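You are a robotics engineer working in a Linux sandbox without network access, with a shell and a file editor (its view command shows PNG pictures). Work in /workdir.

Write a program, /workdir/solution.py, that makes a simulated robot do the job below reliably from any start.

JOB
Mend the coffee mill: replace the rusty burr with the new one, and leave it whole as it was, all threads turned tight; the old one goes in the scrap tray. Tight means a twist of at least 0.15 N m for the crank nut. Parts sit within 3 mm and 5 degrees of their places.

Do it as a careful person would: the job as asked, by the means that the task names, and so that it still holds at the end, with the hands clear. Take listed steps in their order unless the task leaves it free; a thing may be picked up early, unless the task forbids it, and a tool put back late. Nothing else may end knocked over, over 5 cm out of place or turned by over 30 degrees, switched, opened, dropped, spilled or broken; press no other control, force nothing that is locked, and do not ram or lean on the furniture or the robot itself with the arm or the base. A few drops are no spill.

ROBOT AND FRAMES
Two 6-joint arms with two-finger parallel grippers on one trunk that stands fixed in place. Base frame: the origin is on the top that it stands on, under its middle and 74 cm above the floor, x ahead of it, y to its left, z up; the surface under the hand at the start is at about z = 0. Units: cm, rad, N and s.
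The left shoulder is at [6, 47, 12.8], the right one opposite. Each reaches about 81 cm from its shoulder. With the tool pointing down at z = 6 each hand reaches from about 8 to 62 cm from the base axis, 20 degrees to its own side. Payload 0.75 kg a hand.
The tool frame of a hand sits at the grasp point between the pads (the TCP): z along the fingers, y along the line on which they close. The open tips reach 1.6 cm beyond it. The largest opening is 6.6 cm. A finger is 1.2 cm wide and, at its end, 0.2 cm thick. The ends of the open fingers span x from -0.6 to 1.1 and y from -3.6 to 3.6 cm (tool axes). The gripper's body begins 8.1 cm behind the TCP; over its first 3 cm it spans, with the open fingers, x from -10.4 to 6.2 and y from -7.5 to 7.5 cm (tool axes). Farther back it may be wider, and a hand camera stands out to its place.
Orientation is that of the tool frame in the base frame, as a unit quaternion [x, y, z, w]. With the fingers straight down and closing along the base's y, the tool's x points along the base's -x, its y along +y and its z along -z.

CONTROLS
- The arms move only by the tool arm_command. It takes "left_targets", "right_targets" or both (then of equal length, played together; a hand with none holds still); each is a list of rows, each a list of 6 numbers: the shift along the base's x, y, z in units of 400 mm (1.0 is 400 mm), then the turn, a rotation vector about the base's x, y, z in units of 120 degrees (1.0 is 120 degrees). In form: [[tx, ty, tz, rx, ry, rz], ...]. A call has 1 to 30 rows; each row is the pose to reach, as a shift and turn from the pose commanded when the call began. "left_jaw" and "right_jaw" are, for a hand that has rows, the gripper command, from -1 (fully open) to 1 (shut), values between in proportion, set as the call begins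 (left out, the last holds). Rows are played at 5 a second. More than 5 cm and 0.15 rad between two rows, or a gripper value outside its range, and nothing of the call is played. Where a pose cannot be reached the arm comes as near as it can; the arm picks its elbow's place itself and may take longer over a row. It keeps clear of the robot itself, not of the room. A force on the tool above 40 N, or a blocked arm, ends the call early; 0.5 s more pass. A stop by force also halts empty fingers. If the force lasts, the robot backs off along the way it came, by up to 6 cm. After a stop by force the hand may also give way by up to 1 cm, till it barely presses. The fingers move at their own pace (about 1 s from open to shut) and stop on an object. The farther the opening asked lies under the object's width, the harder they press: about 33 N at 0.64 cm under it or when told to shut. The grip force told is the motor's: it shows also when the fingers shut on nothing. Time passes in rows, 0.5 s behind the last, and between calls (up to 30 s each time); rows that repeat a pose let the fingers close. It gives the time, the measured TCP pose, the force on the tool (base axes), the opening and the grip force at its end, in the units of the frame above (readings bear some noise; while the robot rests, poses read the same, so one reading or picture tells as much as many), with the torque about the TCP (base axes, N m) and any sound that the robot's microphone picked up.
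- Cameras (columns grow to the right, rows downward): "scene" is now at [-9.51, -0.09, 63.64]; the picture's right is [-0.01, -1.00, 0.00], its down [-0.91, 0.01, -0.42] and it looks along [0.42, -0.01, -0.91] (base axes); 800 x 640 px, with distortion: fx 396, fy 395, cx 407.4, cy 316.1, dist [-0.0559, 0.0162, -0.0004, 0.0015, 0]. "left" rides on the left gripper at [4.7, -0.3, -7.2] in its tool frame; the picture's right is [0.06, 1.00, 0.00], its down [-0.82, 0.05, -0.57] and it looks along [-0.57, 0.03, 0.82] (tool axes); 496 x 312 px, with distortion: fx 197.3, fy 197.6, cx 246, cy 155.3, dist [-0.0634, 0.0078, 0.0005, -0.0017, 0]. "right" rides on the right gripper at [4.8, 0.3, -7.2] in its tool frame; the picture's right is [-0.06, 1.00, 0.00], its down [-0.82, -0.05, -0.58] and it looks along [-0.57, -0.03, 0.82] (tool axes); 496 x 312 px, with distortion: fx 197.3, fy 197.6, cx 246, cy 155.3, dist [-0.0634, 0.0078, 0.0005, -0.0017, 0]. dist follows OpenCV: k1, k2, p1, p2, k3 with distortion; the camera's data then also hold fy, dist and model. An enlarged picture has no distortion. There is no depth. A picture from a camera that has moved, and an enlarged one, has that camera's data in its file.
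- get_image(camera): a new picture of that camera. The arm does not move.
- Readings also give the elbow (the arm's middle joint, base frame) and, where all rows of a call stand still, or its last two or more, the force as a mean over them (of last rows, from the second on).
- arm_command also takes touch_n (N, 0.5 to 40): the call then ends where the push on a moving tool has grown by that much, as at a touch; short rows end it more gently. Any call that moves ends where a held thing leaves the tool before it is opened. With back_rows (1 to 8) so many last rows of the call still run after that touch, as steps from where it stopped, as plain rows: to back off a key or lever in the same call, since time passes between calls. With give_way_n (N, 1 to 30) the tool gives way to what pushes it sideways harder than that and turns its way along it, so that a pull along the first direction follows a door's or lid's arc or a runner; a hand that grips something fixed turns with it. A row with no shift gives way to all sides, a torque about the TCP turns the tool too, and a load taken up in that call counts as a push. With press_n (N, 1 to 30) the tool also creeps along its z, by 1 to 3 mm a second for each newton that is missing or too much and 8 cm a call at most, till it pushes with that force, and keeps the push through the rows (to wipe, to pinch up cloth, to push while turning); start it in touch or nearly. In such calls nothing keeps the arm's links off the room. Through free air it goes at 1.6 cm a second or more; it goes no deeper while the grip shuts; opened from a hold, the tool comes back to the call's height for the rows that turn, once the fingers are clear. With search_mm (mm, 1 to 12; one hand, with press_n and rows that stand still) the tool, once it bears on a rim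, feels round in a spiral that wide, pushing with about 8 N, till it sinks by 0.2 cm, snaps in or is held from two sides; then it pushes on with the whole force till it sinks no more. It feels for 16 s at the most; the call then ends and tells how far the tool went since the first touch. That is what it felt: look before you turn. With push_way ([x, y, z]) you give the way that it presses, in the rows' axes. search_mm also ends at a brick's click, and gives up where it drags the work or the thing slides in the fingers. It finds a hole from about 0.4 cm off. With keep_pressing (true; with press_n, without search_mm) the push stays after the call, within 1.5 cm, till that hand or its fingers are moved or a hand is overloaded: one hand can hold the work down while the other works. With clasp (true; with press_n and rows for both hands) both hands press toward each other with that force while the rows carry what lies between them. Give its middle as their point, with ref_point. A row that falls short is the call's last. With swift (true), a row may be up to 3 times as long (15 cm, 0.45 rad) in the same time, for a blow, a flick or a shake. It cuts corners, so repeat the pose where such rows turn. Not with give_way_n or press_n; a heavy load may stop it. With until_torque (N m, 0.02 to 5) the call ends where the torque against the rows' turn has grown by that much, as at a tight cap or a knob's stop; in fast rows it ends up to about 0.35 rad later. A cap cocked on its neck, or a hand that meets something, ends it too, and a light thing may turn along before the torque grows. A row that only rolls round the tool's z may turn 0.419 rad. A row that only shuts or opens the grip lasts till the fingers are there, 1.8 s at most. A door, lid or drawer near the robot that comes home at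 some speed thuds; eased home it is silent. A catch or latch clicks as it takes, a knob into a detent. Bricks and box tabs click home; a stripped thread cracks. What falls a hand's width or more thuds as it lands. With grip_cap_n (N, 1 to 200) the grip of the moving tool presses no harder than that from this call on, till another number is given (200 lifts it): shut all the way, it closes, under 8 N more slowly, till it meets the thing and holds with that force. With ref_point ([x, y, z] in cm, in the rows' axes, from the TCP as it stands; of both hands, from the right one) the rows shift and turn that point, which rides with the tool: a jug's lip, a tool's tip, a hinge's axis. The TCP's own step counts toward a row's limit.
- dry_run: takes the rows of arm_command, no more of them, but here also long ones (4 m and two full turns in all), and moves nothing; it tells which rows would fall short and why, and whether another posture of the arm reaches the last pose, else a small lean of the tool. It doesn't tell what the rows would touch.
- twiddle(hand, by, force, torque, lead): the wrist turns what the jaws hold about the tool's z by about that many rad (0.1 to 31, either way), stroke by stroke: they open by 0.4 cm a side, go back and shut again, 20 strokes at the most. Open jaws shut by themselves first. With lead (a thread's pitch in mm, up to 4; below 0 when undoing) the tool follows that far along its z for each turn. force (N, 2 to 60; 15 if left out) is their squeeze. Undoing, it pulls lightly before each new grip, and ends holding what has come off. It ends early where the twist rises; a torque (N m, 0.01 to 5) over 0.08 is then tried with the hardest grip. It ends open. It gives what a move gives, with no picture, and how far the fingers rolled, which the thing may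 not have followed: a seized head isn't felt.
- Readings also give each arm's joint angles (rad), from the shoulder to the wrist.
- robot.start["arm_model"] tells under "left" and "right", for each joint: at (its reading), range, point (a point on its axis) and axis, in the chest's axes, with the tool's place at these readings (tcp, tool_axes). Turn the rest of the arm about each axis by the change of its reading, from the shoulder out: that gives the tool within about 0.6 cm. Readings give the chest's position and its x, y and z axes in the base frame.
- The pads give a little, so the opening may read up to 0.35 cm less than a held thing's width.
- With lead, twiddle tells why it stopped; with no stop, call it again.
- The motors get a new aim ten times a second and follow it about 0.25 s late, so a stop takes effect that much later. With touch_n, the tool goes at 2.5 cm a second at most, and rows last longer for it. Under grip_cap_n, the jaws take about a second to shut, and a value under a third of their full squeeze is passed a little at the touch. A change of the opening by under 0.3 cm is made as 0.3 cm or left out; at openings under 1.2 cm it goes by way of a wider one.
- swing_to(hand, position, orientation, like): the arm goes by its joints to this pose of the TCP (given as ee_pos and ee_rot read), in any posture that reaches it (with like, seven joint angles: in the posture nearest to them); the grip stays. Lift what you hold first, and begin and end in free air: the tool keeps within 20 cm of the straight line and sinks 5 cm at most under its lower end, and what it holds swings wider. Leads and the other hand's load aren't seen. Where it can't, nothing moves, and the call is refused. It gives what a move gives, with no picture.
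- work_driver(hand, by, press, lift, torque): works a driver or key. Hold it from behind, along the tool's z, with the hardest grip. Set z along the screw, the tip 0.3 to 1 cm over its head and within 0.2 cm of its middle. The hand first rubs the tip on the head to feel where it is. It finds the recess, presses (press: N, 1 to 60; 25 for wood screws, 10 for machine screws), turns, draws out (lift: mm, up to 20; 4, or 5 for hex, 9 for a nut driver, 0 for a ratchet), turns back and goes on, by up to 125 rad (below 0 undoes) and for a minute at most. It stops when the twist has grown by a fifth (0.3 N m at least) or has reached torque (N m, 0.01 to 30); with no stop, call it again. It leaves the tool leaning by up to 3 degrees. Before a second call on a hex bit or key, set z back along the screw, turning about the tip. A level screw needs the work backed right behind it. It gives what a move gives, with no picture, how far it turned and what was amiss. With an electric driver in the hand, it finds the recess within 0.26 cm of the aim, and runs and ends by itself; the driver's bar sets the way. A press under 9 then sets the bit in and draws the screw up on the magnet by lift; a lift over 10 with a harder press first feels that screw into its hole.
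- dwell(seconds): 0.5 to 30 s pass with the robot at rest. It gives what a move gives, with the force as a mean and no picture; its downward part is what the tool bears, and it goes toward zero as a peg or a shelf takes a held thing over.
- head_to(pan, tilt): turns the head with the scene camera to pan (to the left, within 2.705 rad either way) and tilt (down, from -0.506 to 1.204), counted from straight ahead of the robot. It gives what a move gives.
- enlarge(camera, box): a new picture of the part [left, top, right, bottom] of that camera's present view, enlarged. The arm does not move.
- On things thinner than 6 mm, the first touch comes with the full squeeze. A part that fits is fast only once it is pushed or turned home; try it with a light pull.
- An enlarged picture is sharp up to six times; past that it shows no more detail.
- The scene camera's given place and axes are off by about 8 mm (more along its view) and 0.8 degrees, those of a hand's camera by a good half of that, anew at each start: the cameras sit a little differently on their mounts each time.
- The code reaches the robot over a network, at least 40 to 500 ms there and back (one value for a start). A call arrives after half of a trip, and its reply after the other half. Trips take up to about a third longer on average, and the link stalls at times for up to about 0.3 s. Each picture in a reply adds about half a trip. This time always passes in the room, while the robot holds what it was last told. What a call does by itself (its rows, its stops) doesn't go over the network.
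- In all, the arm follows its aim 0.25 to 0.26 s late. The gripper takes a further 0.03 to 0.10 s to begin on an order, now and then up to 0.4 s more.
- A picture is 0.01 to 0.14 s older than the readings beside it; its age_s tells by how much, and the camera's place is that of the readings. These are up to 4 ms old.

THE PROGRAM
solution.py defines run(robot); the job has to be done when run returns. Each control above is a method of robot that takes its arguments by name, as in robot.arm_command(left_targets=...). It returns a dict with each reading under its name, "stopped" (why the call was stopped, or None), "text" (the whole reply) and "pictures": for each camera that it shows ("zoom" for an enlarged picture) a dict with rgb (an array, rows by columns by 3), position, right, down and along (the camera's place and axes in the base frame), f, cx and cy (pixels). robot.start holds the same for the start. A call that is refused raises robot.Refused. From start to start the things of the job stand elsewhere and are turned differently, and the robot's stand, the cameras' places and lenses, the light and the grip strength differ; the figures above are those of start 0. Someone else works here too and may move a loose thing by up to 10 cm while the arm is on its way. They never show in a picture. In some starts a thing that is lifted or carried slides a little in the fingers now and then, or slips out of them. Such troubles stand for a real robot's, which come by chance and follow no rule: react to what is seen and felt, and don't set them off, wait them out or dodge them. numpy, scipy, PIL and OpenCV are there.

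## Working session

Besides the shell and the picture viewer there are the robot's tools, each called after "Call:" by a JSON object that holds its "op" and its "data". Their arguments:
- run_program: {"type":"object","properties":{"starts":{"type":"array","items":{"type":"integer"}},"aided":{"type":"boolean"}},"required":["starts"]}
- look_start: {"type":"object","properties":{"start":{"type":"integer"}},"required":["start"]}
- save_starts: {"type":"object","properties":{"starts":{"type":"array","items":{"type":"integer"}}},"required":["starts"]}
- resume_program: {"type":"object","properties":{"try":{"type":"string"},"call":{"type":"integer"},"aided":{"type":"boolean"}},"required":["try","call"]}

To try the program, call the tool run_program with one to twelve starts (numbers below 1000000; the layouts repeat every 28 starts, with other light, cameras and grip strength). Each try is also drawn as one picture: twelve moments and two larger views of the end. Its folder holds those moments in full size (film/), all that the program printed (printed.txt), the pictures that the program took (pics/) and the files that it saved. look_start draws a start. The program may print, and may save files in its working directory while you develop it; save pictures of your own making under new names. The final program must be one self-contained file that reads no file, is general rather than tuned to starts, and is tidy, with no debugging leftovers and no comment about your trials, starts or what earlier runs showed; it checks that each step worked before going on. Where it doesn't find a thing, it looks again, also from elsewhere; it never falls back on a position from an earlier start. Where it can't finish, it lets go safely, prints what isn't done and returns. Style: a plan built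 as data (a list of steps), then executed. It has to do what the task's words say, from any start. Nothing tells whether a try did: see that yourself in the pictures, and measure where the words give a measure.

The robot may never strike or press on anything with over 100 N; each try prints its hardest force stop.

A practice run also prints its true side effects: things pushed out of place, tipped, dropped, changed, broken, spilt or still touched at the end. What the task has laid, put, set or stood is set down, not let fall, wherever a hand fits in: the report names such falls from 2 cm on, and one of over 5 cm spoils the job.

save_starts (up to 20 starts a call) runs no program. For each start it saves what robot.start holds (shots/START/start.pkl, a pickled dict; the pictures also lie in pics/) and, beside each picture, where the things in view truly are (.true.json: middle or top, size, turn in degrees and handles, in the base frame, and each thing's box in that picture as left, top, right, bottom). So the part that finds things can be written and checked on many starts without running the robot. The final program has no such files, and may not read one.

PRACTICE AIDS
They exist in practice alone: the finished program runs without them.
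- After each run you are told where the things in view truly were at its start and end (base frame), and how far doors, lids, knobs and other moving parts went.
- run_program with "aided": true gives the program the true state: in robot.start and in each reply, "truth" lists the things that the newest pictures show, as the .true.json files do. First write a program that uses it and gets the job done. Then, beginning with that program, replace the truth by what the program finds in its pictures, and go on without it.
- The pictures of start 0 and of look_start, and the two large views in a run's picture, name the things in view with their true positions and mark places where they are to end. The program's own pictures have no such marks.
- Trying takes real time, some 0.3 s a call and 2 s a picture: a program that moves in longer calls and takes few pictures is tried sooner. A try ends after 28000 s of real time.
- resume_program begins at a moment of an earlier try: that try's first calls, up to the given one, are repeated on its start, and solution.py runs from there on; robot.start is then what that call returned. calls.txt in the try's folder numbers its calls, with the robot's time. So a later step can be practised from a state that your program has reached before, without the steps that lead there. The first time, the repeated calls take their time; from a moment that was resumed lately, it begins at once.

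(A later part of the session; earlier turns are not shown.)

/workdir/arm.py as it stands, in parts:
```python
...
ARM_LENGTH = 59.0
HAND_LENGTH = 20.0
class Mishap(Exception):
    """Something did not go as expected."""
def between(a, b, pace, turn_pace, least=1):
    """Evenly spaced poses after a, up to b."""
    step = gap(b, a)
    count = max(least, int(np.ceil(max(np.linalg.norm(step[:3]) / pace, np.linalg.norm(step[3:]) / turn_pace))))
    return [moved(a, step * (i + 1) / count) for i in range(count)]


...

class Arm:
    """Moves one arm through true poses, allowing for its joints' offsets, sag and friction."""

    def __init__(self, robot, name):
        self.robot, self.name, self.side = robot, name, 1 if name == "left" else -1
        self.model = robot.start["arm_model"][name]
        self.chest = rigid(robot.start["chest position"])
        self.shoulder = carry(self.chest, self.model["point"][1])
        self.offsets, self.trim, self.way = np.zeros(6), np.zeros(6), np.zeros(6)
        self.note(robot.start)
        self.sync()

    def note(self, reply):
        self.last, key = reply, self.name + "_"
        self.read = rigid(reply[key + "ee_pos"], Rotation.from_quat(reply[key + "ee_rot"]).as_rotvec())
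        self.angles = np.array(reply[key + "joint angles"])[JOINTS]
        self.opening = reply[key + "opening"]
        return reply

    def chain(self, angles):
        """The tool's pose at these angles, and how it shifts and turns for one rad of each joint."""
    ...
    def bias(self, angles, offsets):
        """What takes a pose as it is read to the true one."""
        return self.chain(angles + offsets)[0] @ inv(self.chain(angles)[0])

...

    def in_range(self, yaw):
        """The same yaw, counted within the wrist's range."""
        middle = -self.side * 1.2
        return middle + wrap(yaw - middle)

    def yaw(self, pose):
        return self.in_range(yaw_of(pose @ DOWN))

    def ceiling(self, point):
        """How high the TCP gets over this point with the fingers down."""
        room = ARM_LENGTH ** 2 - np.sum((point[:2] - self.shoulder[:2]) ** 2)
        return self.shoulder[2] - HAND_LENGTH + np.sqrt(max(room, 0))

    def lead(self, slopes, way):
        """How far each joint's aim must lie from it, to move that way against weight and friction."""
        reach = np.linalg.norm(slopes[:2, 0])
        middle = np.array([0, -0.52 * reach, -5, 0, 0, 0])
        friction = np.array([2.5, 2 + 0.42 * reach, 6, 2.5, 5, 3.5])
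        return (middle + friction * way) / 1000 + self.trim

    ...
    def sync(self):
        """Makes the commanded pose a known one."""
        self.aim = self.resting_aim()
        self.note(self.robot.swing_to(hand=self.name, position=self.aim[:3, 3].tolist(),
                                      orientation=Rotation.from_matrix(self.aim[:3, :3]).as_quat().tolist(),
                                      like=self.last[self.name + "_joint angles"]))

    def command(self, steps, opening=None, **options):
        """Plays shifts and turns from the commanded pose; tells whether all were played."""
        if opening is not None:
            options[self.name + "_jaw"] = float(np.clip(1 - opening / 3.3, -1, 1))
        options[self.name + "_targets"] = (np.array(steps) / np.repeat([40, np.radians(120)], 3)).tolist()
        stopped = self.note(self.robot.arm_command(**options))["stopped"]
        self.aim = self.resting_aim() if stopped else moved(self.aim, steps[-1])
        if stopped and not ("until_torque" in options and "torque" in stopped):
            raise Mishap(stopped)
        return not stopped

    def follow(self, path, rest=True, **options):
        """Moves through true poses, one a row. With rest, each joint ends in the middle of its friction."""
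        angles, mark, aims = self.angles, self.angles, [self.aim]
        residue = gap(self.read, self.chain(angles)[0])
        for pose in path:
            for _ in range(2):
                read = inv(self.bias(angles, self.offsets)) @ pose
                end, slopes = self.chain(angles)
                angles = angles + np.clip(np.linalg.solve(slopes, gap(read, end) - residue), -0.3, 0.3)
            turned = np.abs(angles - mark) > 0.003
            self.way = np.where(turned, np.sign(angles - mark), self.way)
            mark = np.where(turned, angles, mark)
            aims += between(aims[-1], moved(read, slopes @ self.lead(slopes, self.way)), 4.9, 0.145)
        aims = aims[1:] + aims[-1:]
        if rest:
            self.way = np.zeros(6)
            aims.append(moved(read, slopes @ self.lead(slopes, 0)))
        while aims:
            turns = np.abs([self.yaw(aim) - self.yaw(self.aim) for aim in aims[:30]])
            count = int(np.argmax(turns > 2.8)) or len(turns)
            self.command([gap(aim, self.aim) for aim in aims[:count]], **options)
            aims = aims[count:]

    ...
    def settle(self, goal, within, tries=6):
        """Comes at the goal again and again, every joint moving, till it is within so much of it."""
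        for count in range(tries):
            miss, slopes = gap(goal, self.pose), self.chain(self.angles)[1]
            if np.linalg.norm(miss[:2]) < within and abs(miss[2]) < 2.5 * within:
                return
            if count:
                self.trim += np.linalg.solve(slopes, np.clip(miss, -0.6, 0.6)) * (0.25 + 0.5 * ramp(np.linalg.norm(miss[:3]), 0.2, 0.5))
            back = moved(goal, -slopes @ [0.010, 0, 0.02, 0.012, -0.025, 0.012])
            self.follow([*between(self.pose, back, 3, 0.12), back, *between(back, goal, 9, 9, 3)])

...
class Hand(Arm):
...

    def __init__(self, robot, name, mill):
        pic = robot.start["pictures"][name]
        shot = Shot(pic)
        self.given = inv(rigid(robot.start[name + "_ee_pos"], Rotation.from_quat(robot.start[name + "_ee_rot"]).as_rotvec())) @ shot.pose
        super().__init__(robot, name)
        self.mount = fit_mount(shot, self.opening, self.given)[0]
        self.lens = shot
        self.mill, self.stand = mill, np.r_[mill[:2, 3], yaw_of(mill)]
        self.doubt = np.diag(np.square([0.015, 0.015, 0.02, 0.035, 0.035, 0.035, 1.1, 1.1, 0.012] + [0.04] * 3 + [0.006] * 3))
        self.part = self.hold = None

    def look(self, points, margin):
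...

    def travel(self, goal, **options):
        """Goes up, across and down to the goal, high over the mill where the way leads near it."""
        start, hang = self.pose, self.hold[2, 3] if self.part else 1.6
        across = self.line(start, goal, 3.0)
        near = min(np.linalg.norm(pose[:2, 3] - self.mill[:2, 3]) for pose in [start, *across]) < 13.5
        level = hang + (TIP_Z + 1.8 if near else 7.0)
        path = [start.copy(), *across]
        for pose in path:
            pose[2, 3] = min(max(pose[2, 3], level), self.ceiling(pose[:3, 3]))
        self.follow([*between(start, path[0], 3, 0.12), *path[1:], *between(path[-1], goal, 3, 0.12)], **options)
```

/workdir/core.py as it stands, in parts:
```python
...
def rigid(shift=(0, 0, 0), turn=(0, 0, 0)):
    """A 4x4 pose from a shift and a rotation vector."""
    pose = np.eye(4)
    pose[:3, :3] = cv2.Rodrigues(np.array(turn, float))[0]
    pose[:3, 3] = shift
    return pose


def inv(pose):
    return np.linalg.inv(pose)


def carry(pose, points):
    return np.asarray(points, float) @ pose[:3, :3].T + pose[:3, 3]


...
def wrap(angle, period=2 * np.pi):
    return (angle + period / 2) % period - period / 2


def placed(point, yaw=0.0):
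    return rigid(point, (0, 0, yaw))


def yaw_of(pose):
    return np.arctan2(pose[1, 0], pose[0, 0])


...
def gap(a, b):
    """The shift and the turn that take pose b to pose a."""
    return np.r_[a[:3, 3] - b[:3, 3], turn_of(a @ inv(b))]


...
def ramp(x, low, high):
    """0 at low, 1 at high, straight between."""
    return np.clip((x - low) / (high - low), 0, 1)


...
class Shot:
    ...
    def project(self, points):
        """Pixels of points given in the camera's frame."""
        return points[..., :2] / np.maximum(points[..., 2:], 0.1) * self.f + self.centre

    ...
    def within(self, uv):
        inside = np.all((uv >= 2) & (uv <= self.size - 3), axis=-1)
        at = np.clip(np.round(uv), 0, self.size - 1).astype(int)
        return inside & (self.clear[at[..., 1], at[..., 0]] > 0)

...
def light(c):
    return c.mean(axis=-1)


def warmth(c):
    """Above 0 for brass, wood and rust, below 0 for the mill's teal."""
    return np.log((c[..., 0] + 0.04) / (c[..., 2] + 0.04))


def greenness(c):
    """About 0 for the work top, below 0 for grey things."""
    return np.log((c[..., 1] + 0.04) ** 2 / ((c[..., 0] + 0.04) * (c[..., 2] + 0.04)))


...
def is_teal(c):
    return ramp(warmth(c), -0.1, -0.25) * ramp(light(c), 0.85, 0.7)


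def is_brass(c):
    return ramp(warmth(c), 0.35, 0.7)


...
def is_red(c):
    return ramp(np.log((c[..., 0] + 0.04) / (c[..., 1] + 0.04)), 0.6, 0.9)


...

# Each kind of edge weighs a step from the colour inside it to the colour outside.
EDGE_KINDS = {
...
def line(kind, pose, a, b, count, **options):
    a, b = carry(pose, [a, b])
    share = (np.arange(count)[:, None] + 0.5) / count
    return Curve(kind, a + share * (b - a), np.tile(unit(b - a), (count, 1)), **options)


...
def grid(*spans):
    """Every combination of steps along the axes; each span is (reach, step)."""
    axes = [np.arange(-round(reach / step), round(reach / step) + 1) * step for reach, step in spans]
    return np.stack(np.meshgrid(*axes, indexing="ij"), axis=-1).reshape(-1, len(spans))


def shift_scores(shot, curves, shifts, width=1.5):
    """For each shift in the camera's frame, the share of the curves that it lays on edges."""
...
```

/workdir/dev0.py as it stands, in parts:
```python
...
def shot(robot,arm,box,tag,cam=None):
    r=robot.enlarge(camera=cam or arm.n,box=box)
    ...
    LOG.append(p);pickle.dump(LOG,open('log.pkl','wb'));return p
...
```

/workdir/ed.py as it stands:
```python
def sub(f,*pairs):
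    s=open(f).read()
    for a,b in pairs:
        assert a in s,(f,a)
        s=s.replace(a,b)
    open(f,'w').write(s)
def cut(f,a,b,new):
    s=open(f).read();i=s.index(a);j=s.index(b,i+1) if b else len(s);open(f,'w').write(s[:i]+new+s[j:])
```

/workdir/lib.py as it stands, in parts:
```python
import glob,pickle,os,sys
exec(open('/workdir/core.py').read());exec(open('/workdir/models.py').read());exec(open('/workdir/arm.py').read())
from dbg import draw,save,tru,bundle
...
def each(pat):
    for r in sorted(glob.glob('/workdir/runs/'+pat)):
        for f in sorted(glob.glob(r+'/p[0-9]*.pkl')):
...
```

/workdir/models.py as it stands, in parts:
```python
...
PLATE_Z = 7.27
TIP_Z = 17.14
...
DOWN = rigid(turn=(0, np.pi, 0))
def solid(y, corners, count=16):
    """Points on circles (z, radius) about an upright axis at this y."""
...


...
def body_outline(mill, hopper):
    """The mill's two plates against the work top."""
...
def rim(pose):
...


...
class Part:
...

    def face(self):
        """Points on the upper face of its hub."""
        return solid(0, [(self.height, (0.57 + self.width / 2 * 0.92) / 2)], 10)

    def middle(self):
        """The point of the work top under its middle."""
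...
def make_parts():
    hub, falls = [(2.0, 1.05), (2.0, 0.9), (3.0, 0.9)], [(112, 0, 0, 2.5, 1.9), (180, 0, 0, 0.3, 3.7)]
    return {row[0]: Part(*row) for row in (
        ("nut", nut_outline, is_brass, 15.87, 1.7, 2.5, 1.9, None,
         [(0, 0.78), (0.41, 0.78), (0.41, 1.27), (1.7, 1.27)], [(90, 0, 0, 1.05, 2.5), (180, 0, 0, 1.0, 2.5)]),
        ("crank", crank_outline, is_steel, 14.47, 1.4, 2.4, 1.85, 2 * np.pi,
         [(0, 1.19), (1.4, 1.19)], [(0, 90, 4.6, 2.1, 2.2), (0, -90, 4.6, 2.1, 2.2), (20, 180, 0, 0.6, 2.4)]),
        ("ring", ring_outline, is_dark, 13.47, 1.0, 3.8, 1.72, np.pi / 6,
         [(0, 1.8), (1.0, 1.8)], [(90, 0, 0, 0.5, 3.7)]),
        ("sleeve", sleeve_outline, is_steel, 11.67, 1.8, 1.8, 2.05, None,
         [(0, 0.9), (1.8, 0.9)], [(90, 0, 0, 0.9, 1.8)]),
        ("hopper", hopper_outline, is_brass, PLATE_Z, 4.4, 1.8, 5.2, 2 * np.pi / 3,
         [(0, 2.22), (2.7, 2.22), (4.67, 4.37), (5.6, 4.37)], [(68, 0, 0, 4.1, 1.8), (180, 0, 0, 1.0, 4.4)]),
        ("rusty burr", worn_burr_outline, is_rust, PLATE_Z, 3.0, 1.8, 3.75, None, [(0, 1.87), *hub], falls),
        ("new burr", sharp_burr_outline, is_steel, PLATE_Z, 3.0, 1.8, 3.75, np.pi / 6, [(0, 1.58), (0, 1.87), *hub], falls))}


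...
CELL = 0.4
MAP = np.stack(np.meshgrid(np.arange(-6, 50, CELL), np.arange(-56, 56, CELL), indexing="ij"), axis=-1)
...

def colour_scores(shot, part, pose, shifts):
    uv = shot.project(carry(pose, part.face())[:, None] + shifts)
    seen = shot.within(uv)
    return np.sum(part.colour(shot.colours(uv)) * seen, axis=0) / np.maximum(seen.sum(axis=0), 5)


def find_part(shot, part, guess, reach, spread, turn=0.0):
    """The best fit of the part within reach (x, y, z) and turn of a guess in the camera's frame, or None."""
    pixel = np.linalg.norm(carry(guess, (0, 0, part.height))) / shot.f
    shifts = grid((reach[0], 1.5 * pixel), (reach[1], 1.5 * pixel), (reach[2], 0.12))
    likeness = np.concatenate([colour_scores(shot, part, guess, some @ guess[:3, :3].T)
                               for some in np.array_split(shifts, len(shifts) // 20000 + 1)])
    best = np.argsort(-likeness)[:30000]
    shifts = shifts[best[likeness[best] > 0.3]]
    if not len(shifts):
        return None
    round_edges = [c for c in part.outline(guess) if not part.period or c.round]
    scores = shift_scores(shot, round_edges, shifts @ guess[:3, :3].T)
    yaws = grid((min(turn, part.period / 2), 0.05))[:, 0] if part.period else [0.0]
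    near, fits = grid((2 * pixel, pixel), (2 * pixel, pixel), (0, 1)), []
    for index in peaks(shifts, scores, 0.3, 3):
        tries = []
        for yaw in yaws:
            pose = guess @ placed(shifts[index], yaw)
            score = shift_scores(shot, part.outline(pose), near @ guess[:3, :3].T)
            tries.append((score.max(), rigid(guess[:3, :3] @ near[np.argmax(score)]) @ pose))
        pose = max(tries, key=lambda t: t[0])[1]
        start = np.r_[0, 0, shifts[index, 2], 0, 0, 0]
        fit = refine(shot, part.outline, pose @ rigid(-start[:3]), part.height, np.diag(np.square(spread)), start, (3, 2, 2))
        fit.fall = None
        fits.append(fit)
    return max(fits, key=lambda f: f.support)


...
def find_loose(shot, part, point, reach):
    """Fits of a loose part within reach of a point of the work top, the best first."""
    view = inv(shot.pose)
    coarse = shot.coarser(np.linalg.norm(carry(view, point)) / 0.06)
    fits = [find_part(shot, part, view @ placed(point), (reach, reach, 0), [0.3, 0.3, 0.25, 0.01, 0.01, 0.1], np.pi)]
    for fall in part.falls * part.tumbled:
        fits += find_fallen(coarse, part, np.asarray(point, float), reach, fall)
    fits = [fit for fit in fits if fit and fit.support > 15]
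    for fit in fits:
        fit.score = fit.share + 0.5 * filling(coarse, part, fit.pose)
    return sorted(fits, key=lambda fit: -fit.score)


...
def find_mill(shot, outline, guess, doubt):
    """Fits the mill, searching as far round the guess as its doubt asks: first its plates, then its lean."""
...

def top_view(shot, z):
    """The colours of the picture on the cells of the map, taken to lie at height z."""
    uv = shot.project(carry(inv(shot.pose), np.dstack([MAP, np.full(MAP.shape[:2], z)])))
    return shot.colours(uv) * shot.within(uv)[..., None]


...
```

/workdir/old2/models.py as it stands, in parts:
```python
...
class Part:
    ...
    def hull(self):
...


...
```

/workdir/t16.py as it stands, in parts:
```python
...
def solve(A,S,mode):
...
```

View /workdir/v/a.png

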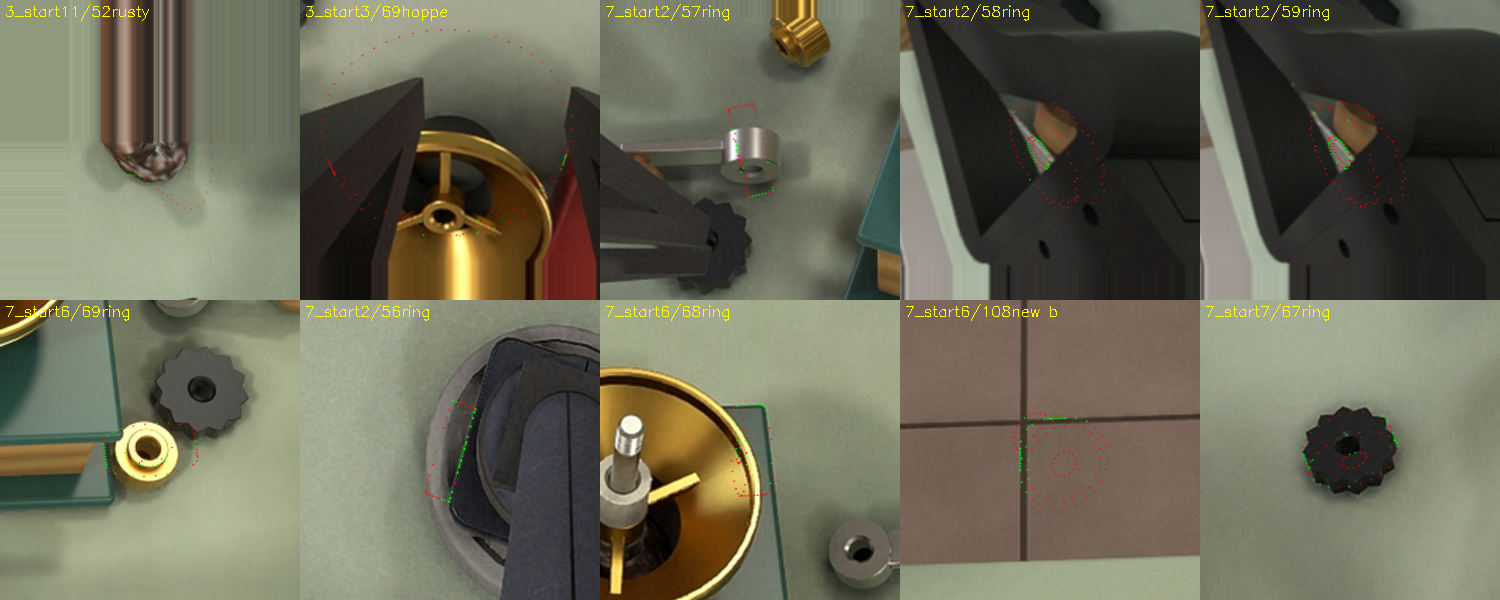

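```bash
cd /workdir && python - <<'E'
from ed import *
sub('core.py',('''# Each kind of edge''','''def is_iron(c):
    return ramp(light(c), 0.85, 0.6) * ramp(greenness(c), -0.03, -0.1) * ramp(np.abs(warmth(c)), 0.35, 0.2)


# Each kind of edge'''))
sub('models.py',('''         [(0, 1.8), (1.0, 1.8)], [(90, 0, 0, 0.5, 3.7)]),''','''         [(0, 1.8), (1.0, 1.8)], []),'''),('ring_outline, is_dark','ring_outline, is_iron'),
('''    def face(self):
        """Points on the upper face of its hub."""
        return solid(0, [(self.height, (0.57 + self.width / 2 * 0.92) / 2)], 10)

''',''))
cut('models.py','def colour_scores(','    round_edges =','''def colour_scores(shot, colour, points, shifts):
    """For each shift, the share of the points that it lays on this colour."""
    scores = []
    for some in np.array_split(shifts, len(shifts) // 20000 + 1):
        uv = shot.project(points[:, None] + some)
        seen = shot.within(uv)
        scores.append(np.sum(colour(shot.colours(uv)) * seen, axis=0) / np.maximum(seen.sum(axis=0), len(points) / 2))
    return np.concatenate(scores)


def find_part(shot, part, guess, reach, spread, turn=0.0):
    """The best fit of the part within reach (x, y, z) and turn of a guess in the camera's frame, or None."""
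    pixel = np.linalg.norm(carry(guess, (0, 0, part.height))) / shot.f
    shifts = grid((reach[0], 1.5 * pixel), (reach[1], 1.5 * pixel), (reach[2], 0.12))
    face = carry(guess, solid(0, [(part.height, 0.285 + 0.23 * part.width)], 10))
    likeness = colour_scores(shot, part.colour, face, shifts @ guess[:3, :3].T)
    if max(reach) > 1:
        shifts, likeness = shifts[likeness > 0.3], likeness[likeness > 0.3]
        ground = carry(guess, solid(0, [(part.height / 2, part.hull[:, 0].max() + 1.2)], 10))
        contrast = likeness - colour_scores(shot, part.colour, ground, shifts @ guess[:3, :3].T)
    else:
        contrast = np.zeros(len(shifts))
    best = np.argsort(-contrast)[:30000]
    shifts, contrast = shifts[best], contrast[best]
    if not len(shifts):
        return None
''')
sub('models.py',('''    scores = shift_scores(shot, round_edges, shifts @ guess[:3, :3].T)
''','''    scores = shift_scores(shot, round_edges, shifts @ guess[:3, :3].T) + 0.3 * contrast + 1e-6
'''),
('''    return max(fits, key=lambda f: f.support)''','''    return max(fits, key=lambda fit: fit.support, default=None)'''),
('''    return sorted(fits, key=lambda fit: -fit.score)''','''    return sorted(fits, key=lambda fit: -fit.score)'''))
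cut('models.py','def top_view(',None,'''def top_view(shot, z, image=None):
    """The picture, or an image made from it, on the cells of the map, taken to lie at height z."""
    uv = shot.project(carry(inv(shot.pose), np.dstack([MAP, np.full(MAP.shape[:2], z)])))
    return cv2.remap(shot.rgb if image is None else image, np.float32(uv), None, cv2.INTER_LINEAR)


def cells_of(points):
    """The row and the column of the map under each point."""
    cells = np.int32(np.round((points[..., :2] - MAP[0, 0]) / CELL))
    return np.clip(cells[..., 0], 0, MAP.shape[0] - 1), np.clip(cells[..., 1], 0, MAP.shape[1] - 1)


def overlap(heights, points):
    """How deep the points reach into what stands on the map."""
    heights = heights[cells_of(points)]
    return np.sqrt(np.sum(np.clip(heights - points[..., 2], 0, 1) * (heights > 0), axis=-1))


def mill_in_scene(shot, hopper):
    """The mill's place from its teal plate and, if that is on it, its brass hopper; or None."""
    def outline(mill):
        return body_outline(mill, hopper) + rim(mill @ rigid((0, 0, PLATE_Z))) * hopper

    likeness = cv2.GaussianBlur(is_teal(top_view(shot, PLATE_Z)), (0, 0), 4 / CELL)
    if hopper:
        likeness *= cv2.GaussianBlur(is_brass(top_view(shot, 12.9)), (0, 0), 3 / CELL)
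    guess = inv(shot.pose) @ rigid((*MAP.reshape(-1, 2)[np.argmax(likeness)], 0))
    fit = find_mill(shot, outline, guess, np.diag(np.square([2, 2, 0.5, 0.015, 0.015, 0.25])))
    mill = shot.pose @ fit.pose
    return placed(carry(mill, (0, 0, 8)) * (1, 1, 0), yaw_of(mill)) if fit.share > 0.4 else None


def tray_in_scene(shot):
    """The middle of the red scrap tray's floor, or None."""
    red = cv2.morphologyEx(np.uint8(is_red(top_view(shot, 2.0)) > 0.5), cv2.MORPH_CLOSE, np.ones((5, 5)))
    count, labels = cv2.connectedComponents(red)
    if count < 2:
        return None
    cells = MAP[labels == np.argmax(np.bincount(labels.ravel())[1:]) + 1]
    return np.r_[cv2.minAreaRect(np.float32(cells))[0], 0.4] if len(cells) * CELL ** 2 > 90 else None


def bare_cells(shot):
    """Where the picture shows bare work top, and where it shows the robot, what is covered or nothing."""
    colours = cv2.blur(top_view(shot, 0), (2, 2))
    bare = (light(colours) > 0.4) & (np.abs(warmth(colours)) < 0.22) & (greenness(colours) > -0.11)
    return bare, (light(colours) < 0.38) | (top_view(shot, 0, shot.clear) == 0)


def detail(shot):
    """How much fine detail the picture shows round each cell of the map."""
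    fine = light(np.abs(cv2.GaussianBlur(shot.rgb, (0, 0), 1) - cv2.GaussianBlur(shot.rgb, (0, 0), 2.5)))
    return top_view(shot, 1, cv2.GaussianBlur(fine * shot.clear, (0, 0), 4))
''')
# ---- arm
sub('arm.py',
('''class Arm:
''','''def rows_of(steps):
    return (np.array(steps) / np.repeat([40, np.radians(120)], 3)).tolist()


class Arm:
'''),
('''    def in_range(self, yaw):
        """The same yaw, counted within the wrist's range."""
        middle = -self.side * 1.2
        return middle + wrap(yaw - middle)

    def yaw(self, pose):
        return self.in_range(yaw_of(pose @ DOWN))
''','''    def yaw(self, pose):
        """The yaw of a tool pose, counted within the wrist's range."""
        x, y = pose[:2, 3] - self.shoulder[:2]
        return np.arctan2(y, x) + wrap(yaw_of(pose @ DOWN) - np.arctan2(y, x))
'''),
('''(np.array(steps) / np.repeat([40, np.radians(120)], 3)).tolist()
        stopped = self.note(self.robot.arm_command(**options))["stopped"]
''','''rows_of(steps)
        stopped = self.note(self.robot.arm_command(**options))["stopped"]
        if "out of reach" in self.last["text"]:
            self.sync()
            raise Mishap(f"the {self.name} hand falls short")
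'''))
cut('arm.py','    def follow(','            turned = ','''    def trace(self, path):
        """For each true pose of a path: the pose as it would read, the joints' angles and their slopes."""
        angles, residue = self.angles, gap(self.read, self.chain(self.angles)[0])
        for pose in path:
            for _ in range(2):
                read = inv(self.bias(angles, self.offsets)) @ pose
                end, slopes = self.chain(angles)
                angles = angles + np.clip(np.linalg.solve(slopes, gap(read, end) - residue), -0.3, 0.3)
            yield read, angles, slopes

    def reaches(self, path):
        """Tells whether the arm can follow the path, and does so without straightening its wrist."""
        reads, angles, _ = zip(*self.trace(path))
        if min(each[4] for each in angles) < 0.25:
            return False
        steps = [gap(read, self.aim) for read in reads[::-(len(reads) // 20 + 1)][::-1]]
        return "short" not in self.robot.dry_run(**{self.name + "_targets": rows_of(steps)})["text"]

    def follow(self, path, rest=True, **options):
        """Moves through true poses, one a row. With rest, each joint ends in the middle of its friction."""
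        mark, aims = self.angles, [self.aim]
        for read, angles, slopes in self.trace(path):
''')
sub('arm.py',
('''                self.trim += np.linalg.solve(slopes, np.clip(miss, -0.6, 0.6)) * (0.25 + 0.5 * ramp(np.linalg.norm(miss[:3]), 0.2, 0.5))
''','''                share = 0.25 + 0.5 * ramp(np.linalg.norm(miss[:3]), 0.2, 0.5)
                self.trim = np.clip(self.trim + share * np.linalg.solve(slopes, np.clip(miss, -0.6, 0.6)), -0.02, 0.02)
'''),
('def __init__(self, robot, name, mill):','def __init__(self, robot, name):'),
('''        self.mill, self.stand = mill, np.r_[mill[:2, 3], yaw_of(mill)]
        self.doubt = np.diag(np.square([0.015, 0.015, 0.02, 0.035, 0.035, 0.035, 1.1, 1.1, 0.012] + [0.04] * 3 + [0.006] * 3))
        self.part = self.hold = None
''','''        self.mill, self.stand = np.eye(4), np.zeros(3)
        self.doubt = np.diag(np.square([0.015, 0.015, 0.02, 0.035, 0.035, 0.035, 0, 0, 0] + [0.04] * 3 + [0.006] * 3))
        self.part = self.hold = self.width = None

    def expect(self, mill):
        """Takes the scene camera's word for where the mill stands."""
        self.mill, self.stand = mill, np.r_[mill[:2, 3], yaw_of(mill)]
        self.doubt[6:9] = self.doubt[:, 6:9] = 0
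        self.doubt[6:9, 6:9] = np.diag(np.square([1.1, 1.1, 0.012]))

    def holds(self):
        return self.part is not None and abs(self.opening - self.width) < 0.45
'''))
cut('arm.py','    def travel(',None,'''    def route(self, goal):
        """The way up, across and down to the goal, high over the mill where it leads near it."""
        start, hang = self.pose, max(1.6, *carry(self.hold, self.part.hull)[:, 2]) if self.part else 1.6
        across = self.line(start, goal, 3.0)
        near = min(np.linalg.norm(pose[:2, 3] - self.mill[:2, 3]) for pose in [start, *across]) < 13.5
        level = hang + (TIP_Z + 1.8 if near else 7.0)
        path = [start.copy(), *across]
        for pose in path:
            pose[2, 3] = min(max(pose[2, 3], level), self.ceiling(pose))
        return [*between(start, path[0], 3, 0.12), *path[1:], *between(path[-1], goal, 3, 0.12)]

    def travel(self, goal, **options):
        self.follow(self.route(goal), **options)
''')
cut('arm.py','    def ceiling(','    def lead(','''    def ceiling(self, pose):
        """How high the TCP gets over the place of this pose, with the fingers down."""
        room = ARM_LENGTH ** 2 - np.sum((pose[:2, 3] - self.shoulder[:2]) ** 2)
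        return self.shoulder[2] - HAND_LENGTH + np.sqrt(max(room, 0))

''')
E
python t27.py up '02[36]_*' > /tmp/a.txt 2>&1 & (python t27.py lying; python t27.py tiles) | grep -E "ring|burr|^027"; wait; cat /tmp/a.txt; grep -h -A8 "STEP 7" runs/023_start{1,2,5,6}/log.txt | grep -c . ; for r in runs/023_start* runs/026_start*; do awk '/STEP 8/{print p} /see rusty/{p=$0}' $r/log.txt | cut -c1-140; done
```

```text
027_start2/58 ring t0 good 0.00 wrong 0.30 fall None
027_start2/59 ring t0 good 0.00 wrong 0.29 fall None
('new burr', True) 3 score 0.62 0.82 lead 0.27 0.4 wrongmax 0.42
('ring', False) 3 score 0.0 0.0 lead -0.3 -0.29 wrongmax 0.3
('ring', True) 9 score 0.89 1.17 lead 0.89 1.17 wrongmax 0.0
('rusty burr', True) 3 score 1.11 1.15 lead 0.36 0.43 wrongmax 0.79
027_start2/56 ring t0 good 0.00 wrong 0.35 fall None
027_start6/68 ring t180 good 0.00 wrong 0.28 fall None
027_start6/108 new burr t112 good 0.00 wrong 0.42 fall (112, 0, 0, 2.5, 1.9)
('new burr', True) 1 score 0.0 0.0 lead -0.42 -0.42 wrongmax 0.42
('ring', False) 1 score 0.0 0.0 lead -0.35 -0.35 wrongmax 0.35
('ring', True) 3 score 0.0 1.11 lead -0.28 1.11 wrongmax 0.28
('rusty burr', True) 3 score 1.17 1.17 lead 0.13 0.16 wrongmax 1.04
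023_start11/52 rusty burr t0 good 0.45 wrong 0.54 fall (112, 0, 0, 2.5, 1.9)
023_start3/69 hopper t0 good 0.00 wrong 0.31 fall (68, 0, 0, 4.1, 1.8)
('crank', False) 14 score 0.91 1.01 lead 0.24 0.34 wrongmax 0.8
('hopper', False) 14 score 0.0 1.16 lead -0.31 0.59 wrongmax 0.61
('new burr', False) 16 score 0.65 0.8 lead 0.13 0.34 wrongmax 0.73
('nut', False) 13 score 1.2 1.25 lead 0.24 0.33 wrongmax 1.0
('ring', False) 13 score 1.17 1.19 lead 1.17 1.19 wrongmax 0.0
('ring', True) 1 score 1.15 1.15 lead 1.15 1.15 wrongmax 0.0
('rusty burr', False) 7 score 0.45 1.15 lead -0.09 0.49 wrongmax 0.72
('sleeve', False) 14 score 1.17 1.25 lead 0.49 0.54 wrongmax 0.82
dt 1.9178988933563232
39
  p56 see rusty burr sh=0.60 su=70 li=0.78 [28.76 26.77  0.55] [-0.5 -0.2  0.8] TRUE [29.3, 26.4, 1.9] y91 t0 z0.4
  p55 see rusty burr sh=0.56 su=66 li=0.74 [18.86 29.61  0.67] [-0.1 -0.  -1. ] TRUE [19.4, 29.4, 1.9] y90 t0 z0.4
  p49 see rusty burr sh=0.49 su=58 li=0.80 [24.9  39.62  0.75] [-0.2  0.  -0.3] TRUE [24.8, 39.8, 1.9] y90 t0 z0.4
  p50 see rusty burr sh=0.49 su=57 li=0.69 [22.62 38.03  0.66] [ 0.1  0.2 -0.6] TRUE [22.9, 38.5, 1.9] y89 t0 z0.4
  p56 see rusty burr sh=0.58 su=66 li=0.74 [22.22 37.07  0.6 ] [-0.1 -0.  -0.1] TRUE [22.3, 37.3, 1.9] y91 t0 z0.4
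  p52 see rusty burr sh=0.58 su=66 li=0.71 [28.96 33.98  0.39] [-0.1 -0.   0.2] TRUE [29.8, 33.3, 1.9] y88 t0 z0.4
  p55 see rusty burr sh=0.54 su=62 li=0.76 [24.11 36.02  0.6 ] [-0.1  0.  -0.2] TRUE [24.1, 36.3, 1.9] y90 t0 z0.4
  p55 see rusty burr sh=0.54 su=63 li=0.86 [15.52 25.88  0.59] [-0.1 -0.   0. ] TRUE [15.9, 25.8, 1.9] y96 t0 z0.4
  p49 see rusty burr sh=0.54 su=63 li=0.79 [18.94 33.48  0.48] [-0.1  0.   0.2] TRUE [18.4, 33.1, 1.9] y90 t0 z0.4
  p54 see rusty burr sh=0.54 su=63 li=0.81 [33.39 30.82  0.61] [-0.1 -0.  -0.4] TRUE [34.1, 30.2, 1.9] y90 t0 z0.4
  p57 see rusty burr sh=0.52 su=60 li=0.77 [26.57 35.86  0.63] [-0.2 -0.  -0.2] TRUE [26.1, 35.6, 1.9] y89 t0 z0.4
  p56 see rusty burr sh=0.57 su=67 li=0.84 [24.64 27.31  0.57] [-0.1 -0.   1.3] TRUE [24.4, 26.8, 1.9] y95 t0 z0.4
  p48 see rusty burr sh=0.58 su=66 li=0.74 [22.16 37.18  0.53] [-0.2  0.  -0.2] TRUE [22.3, 37.4, 1.9] y90 t0 z0.4
  p52 see rusty burr sh=0.56 su=64 li=0.72 [29.18 34.06  0.43] [-0.1 -0.   0. ] TRUE [30.0, 33.2, 1.9] y89 t0 z0.4
  p48 see rusty burr sh=0.50 su=58 li=0.77 [26.51 35.89  0.62] [-0.1 -0.  -0.1] TRUE [26.1, 35.7, 1.9] y89 t0 z0.4
```

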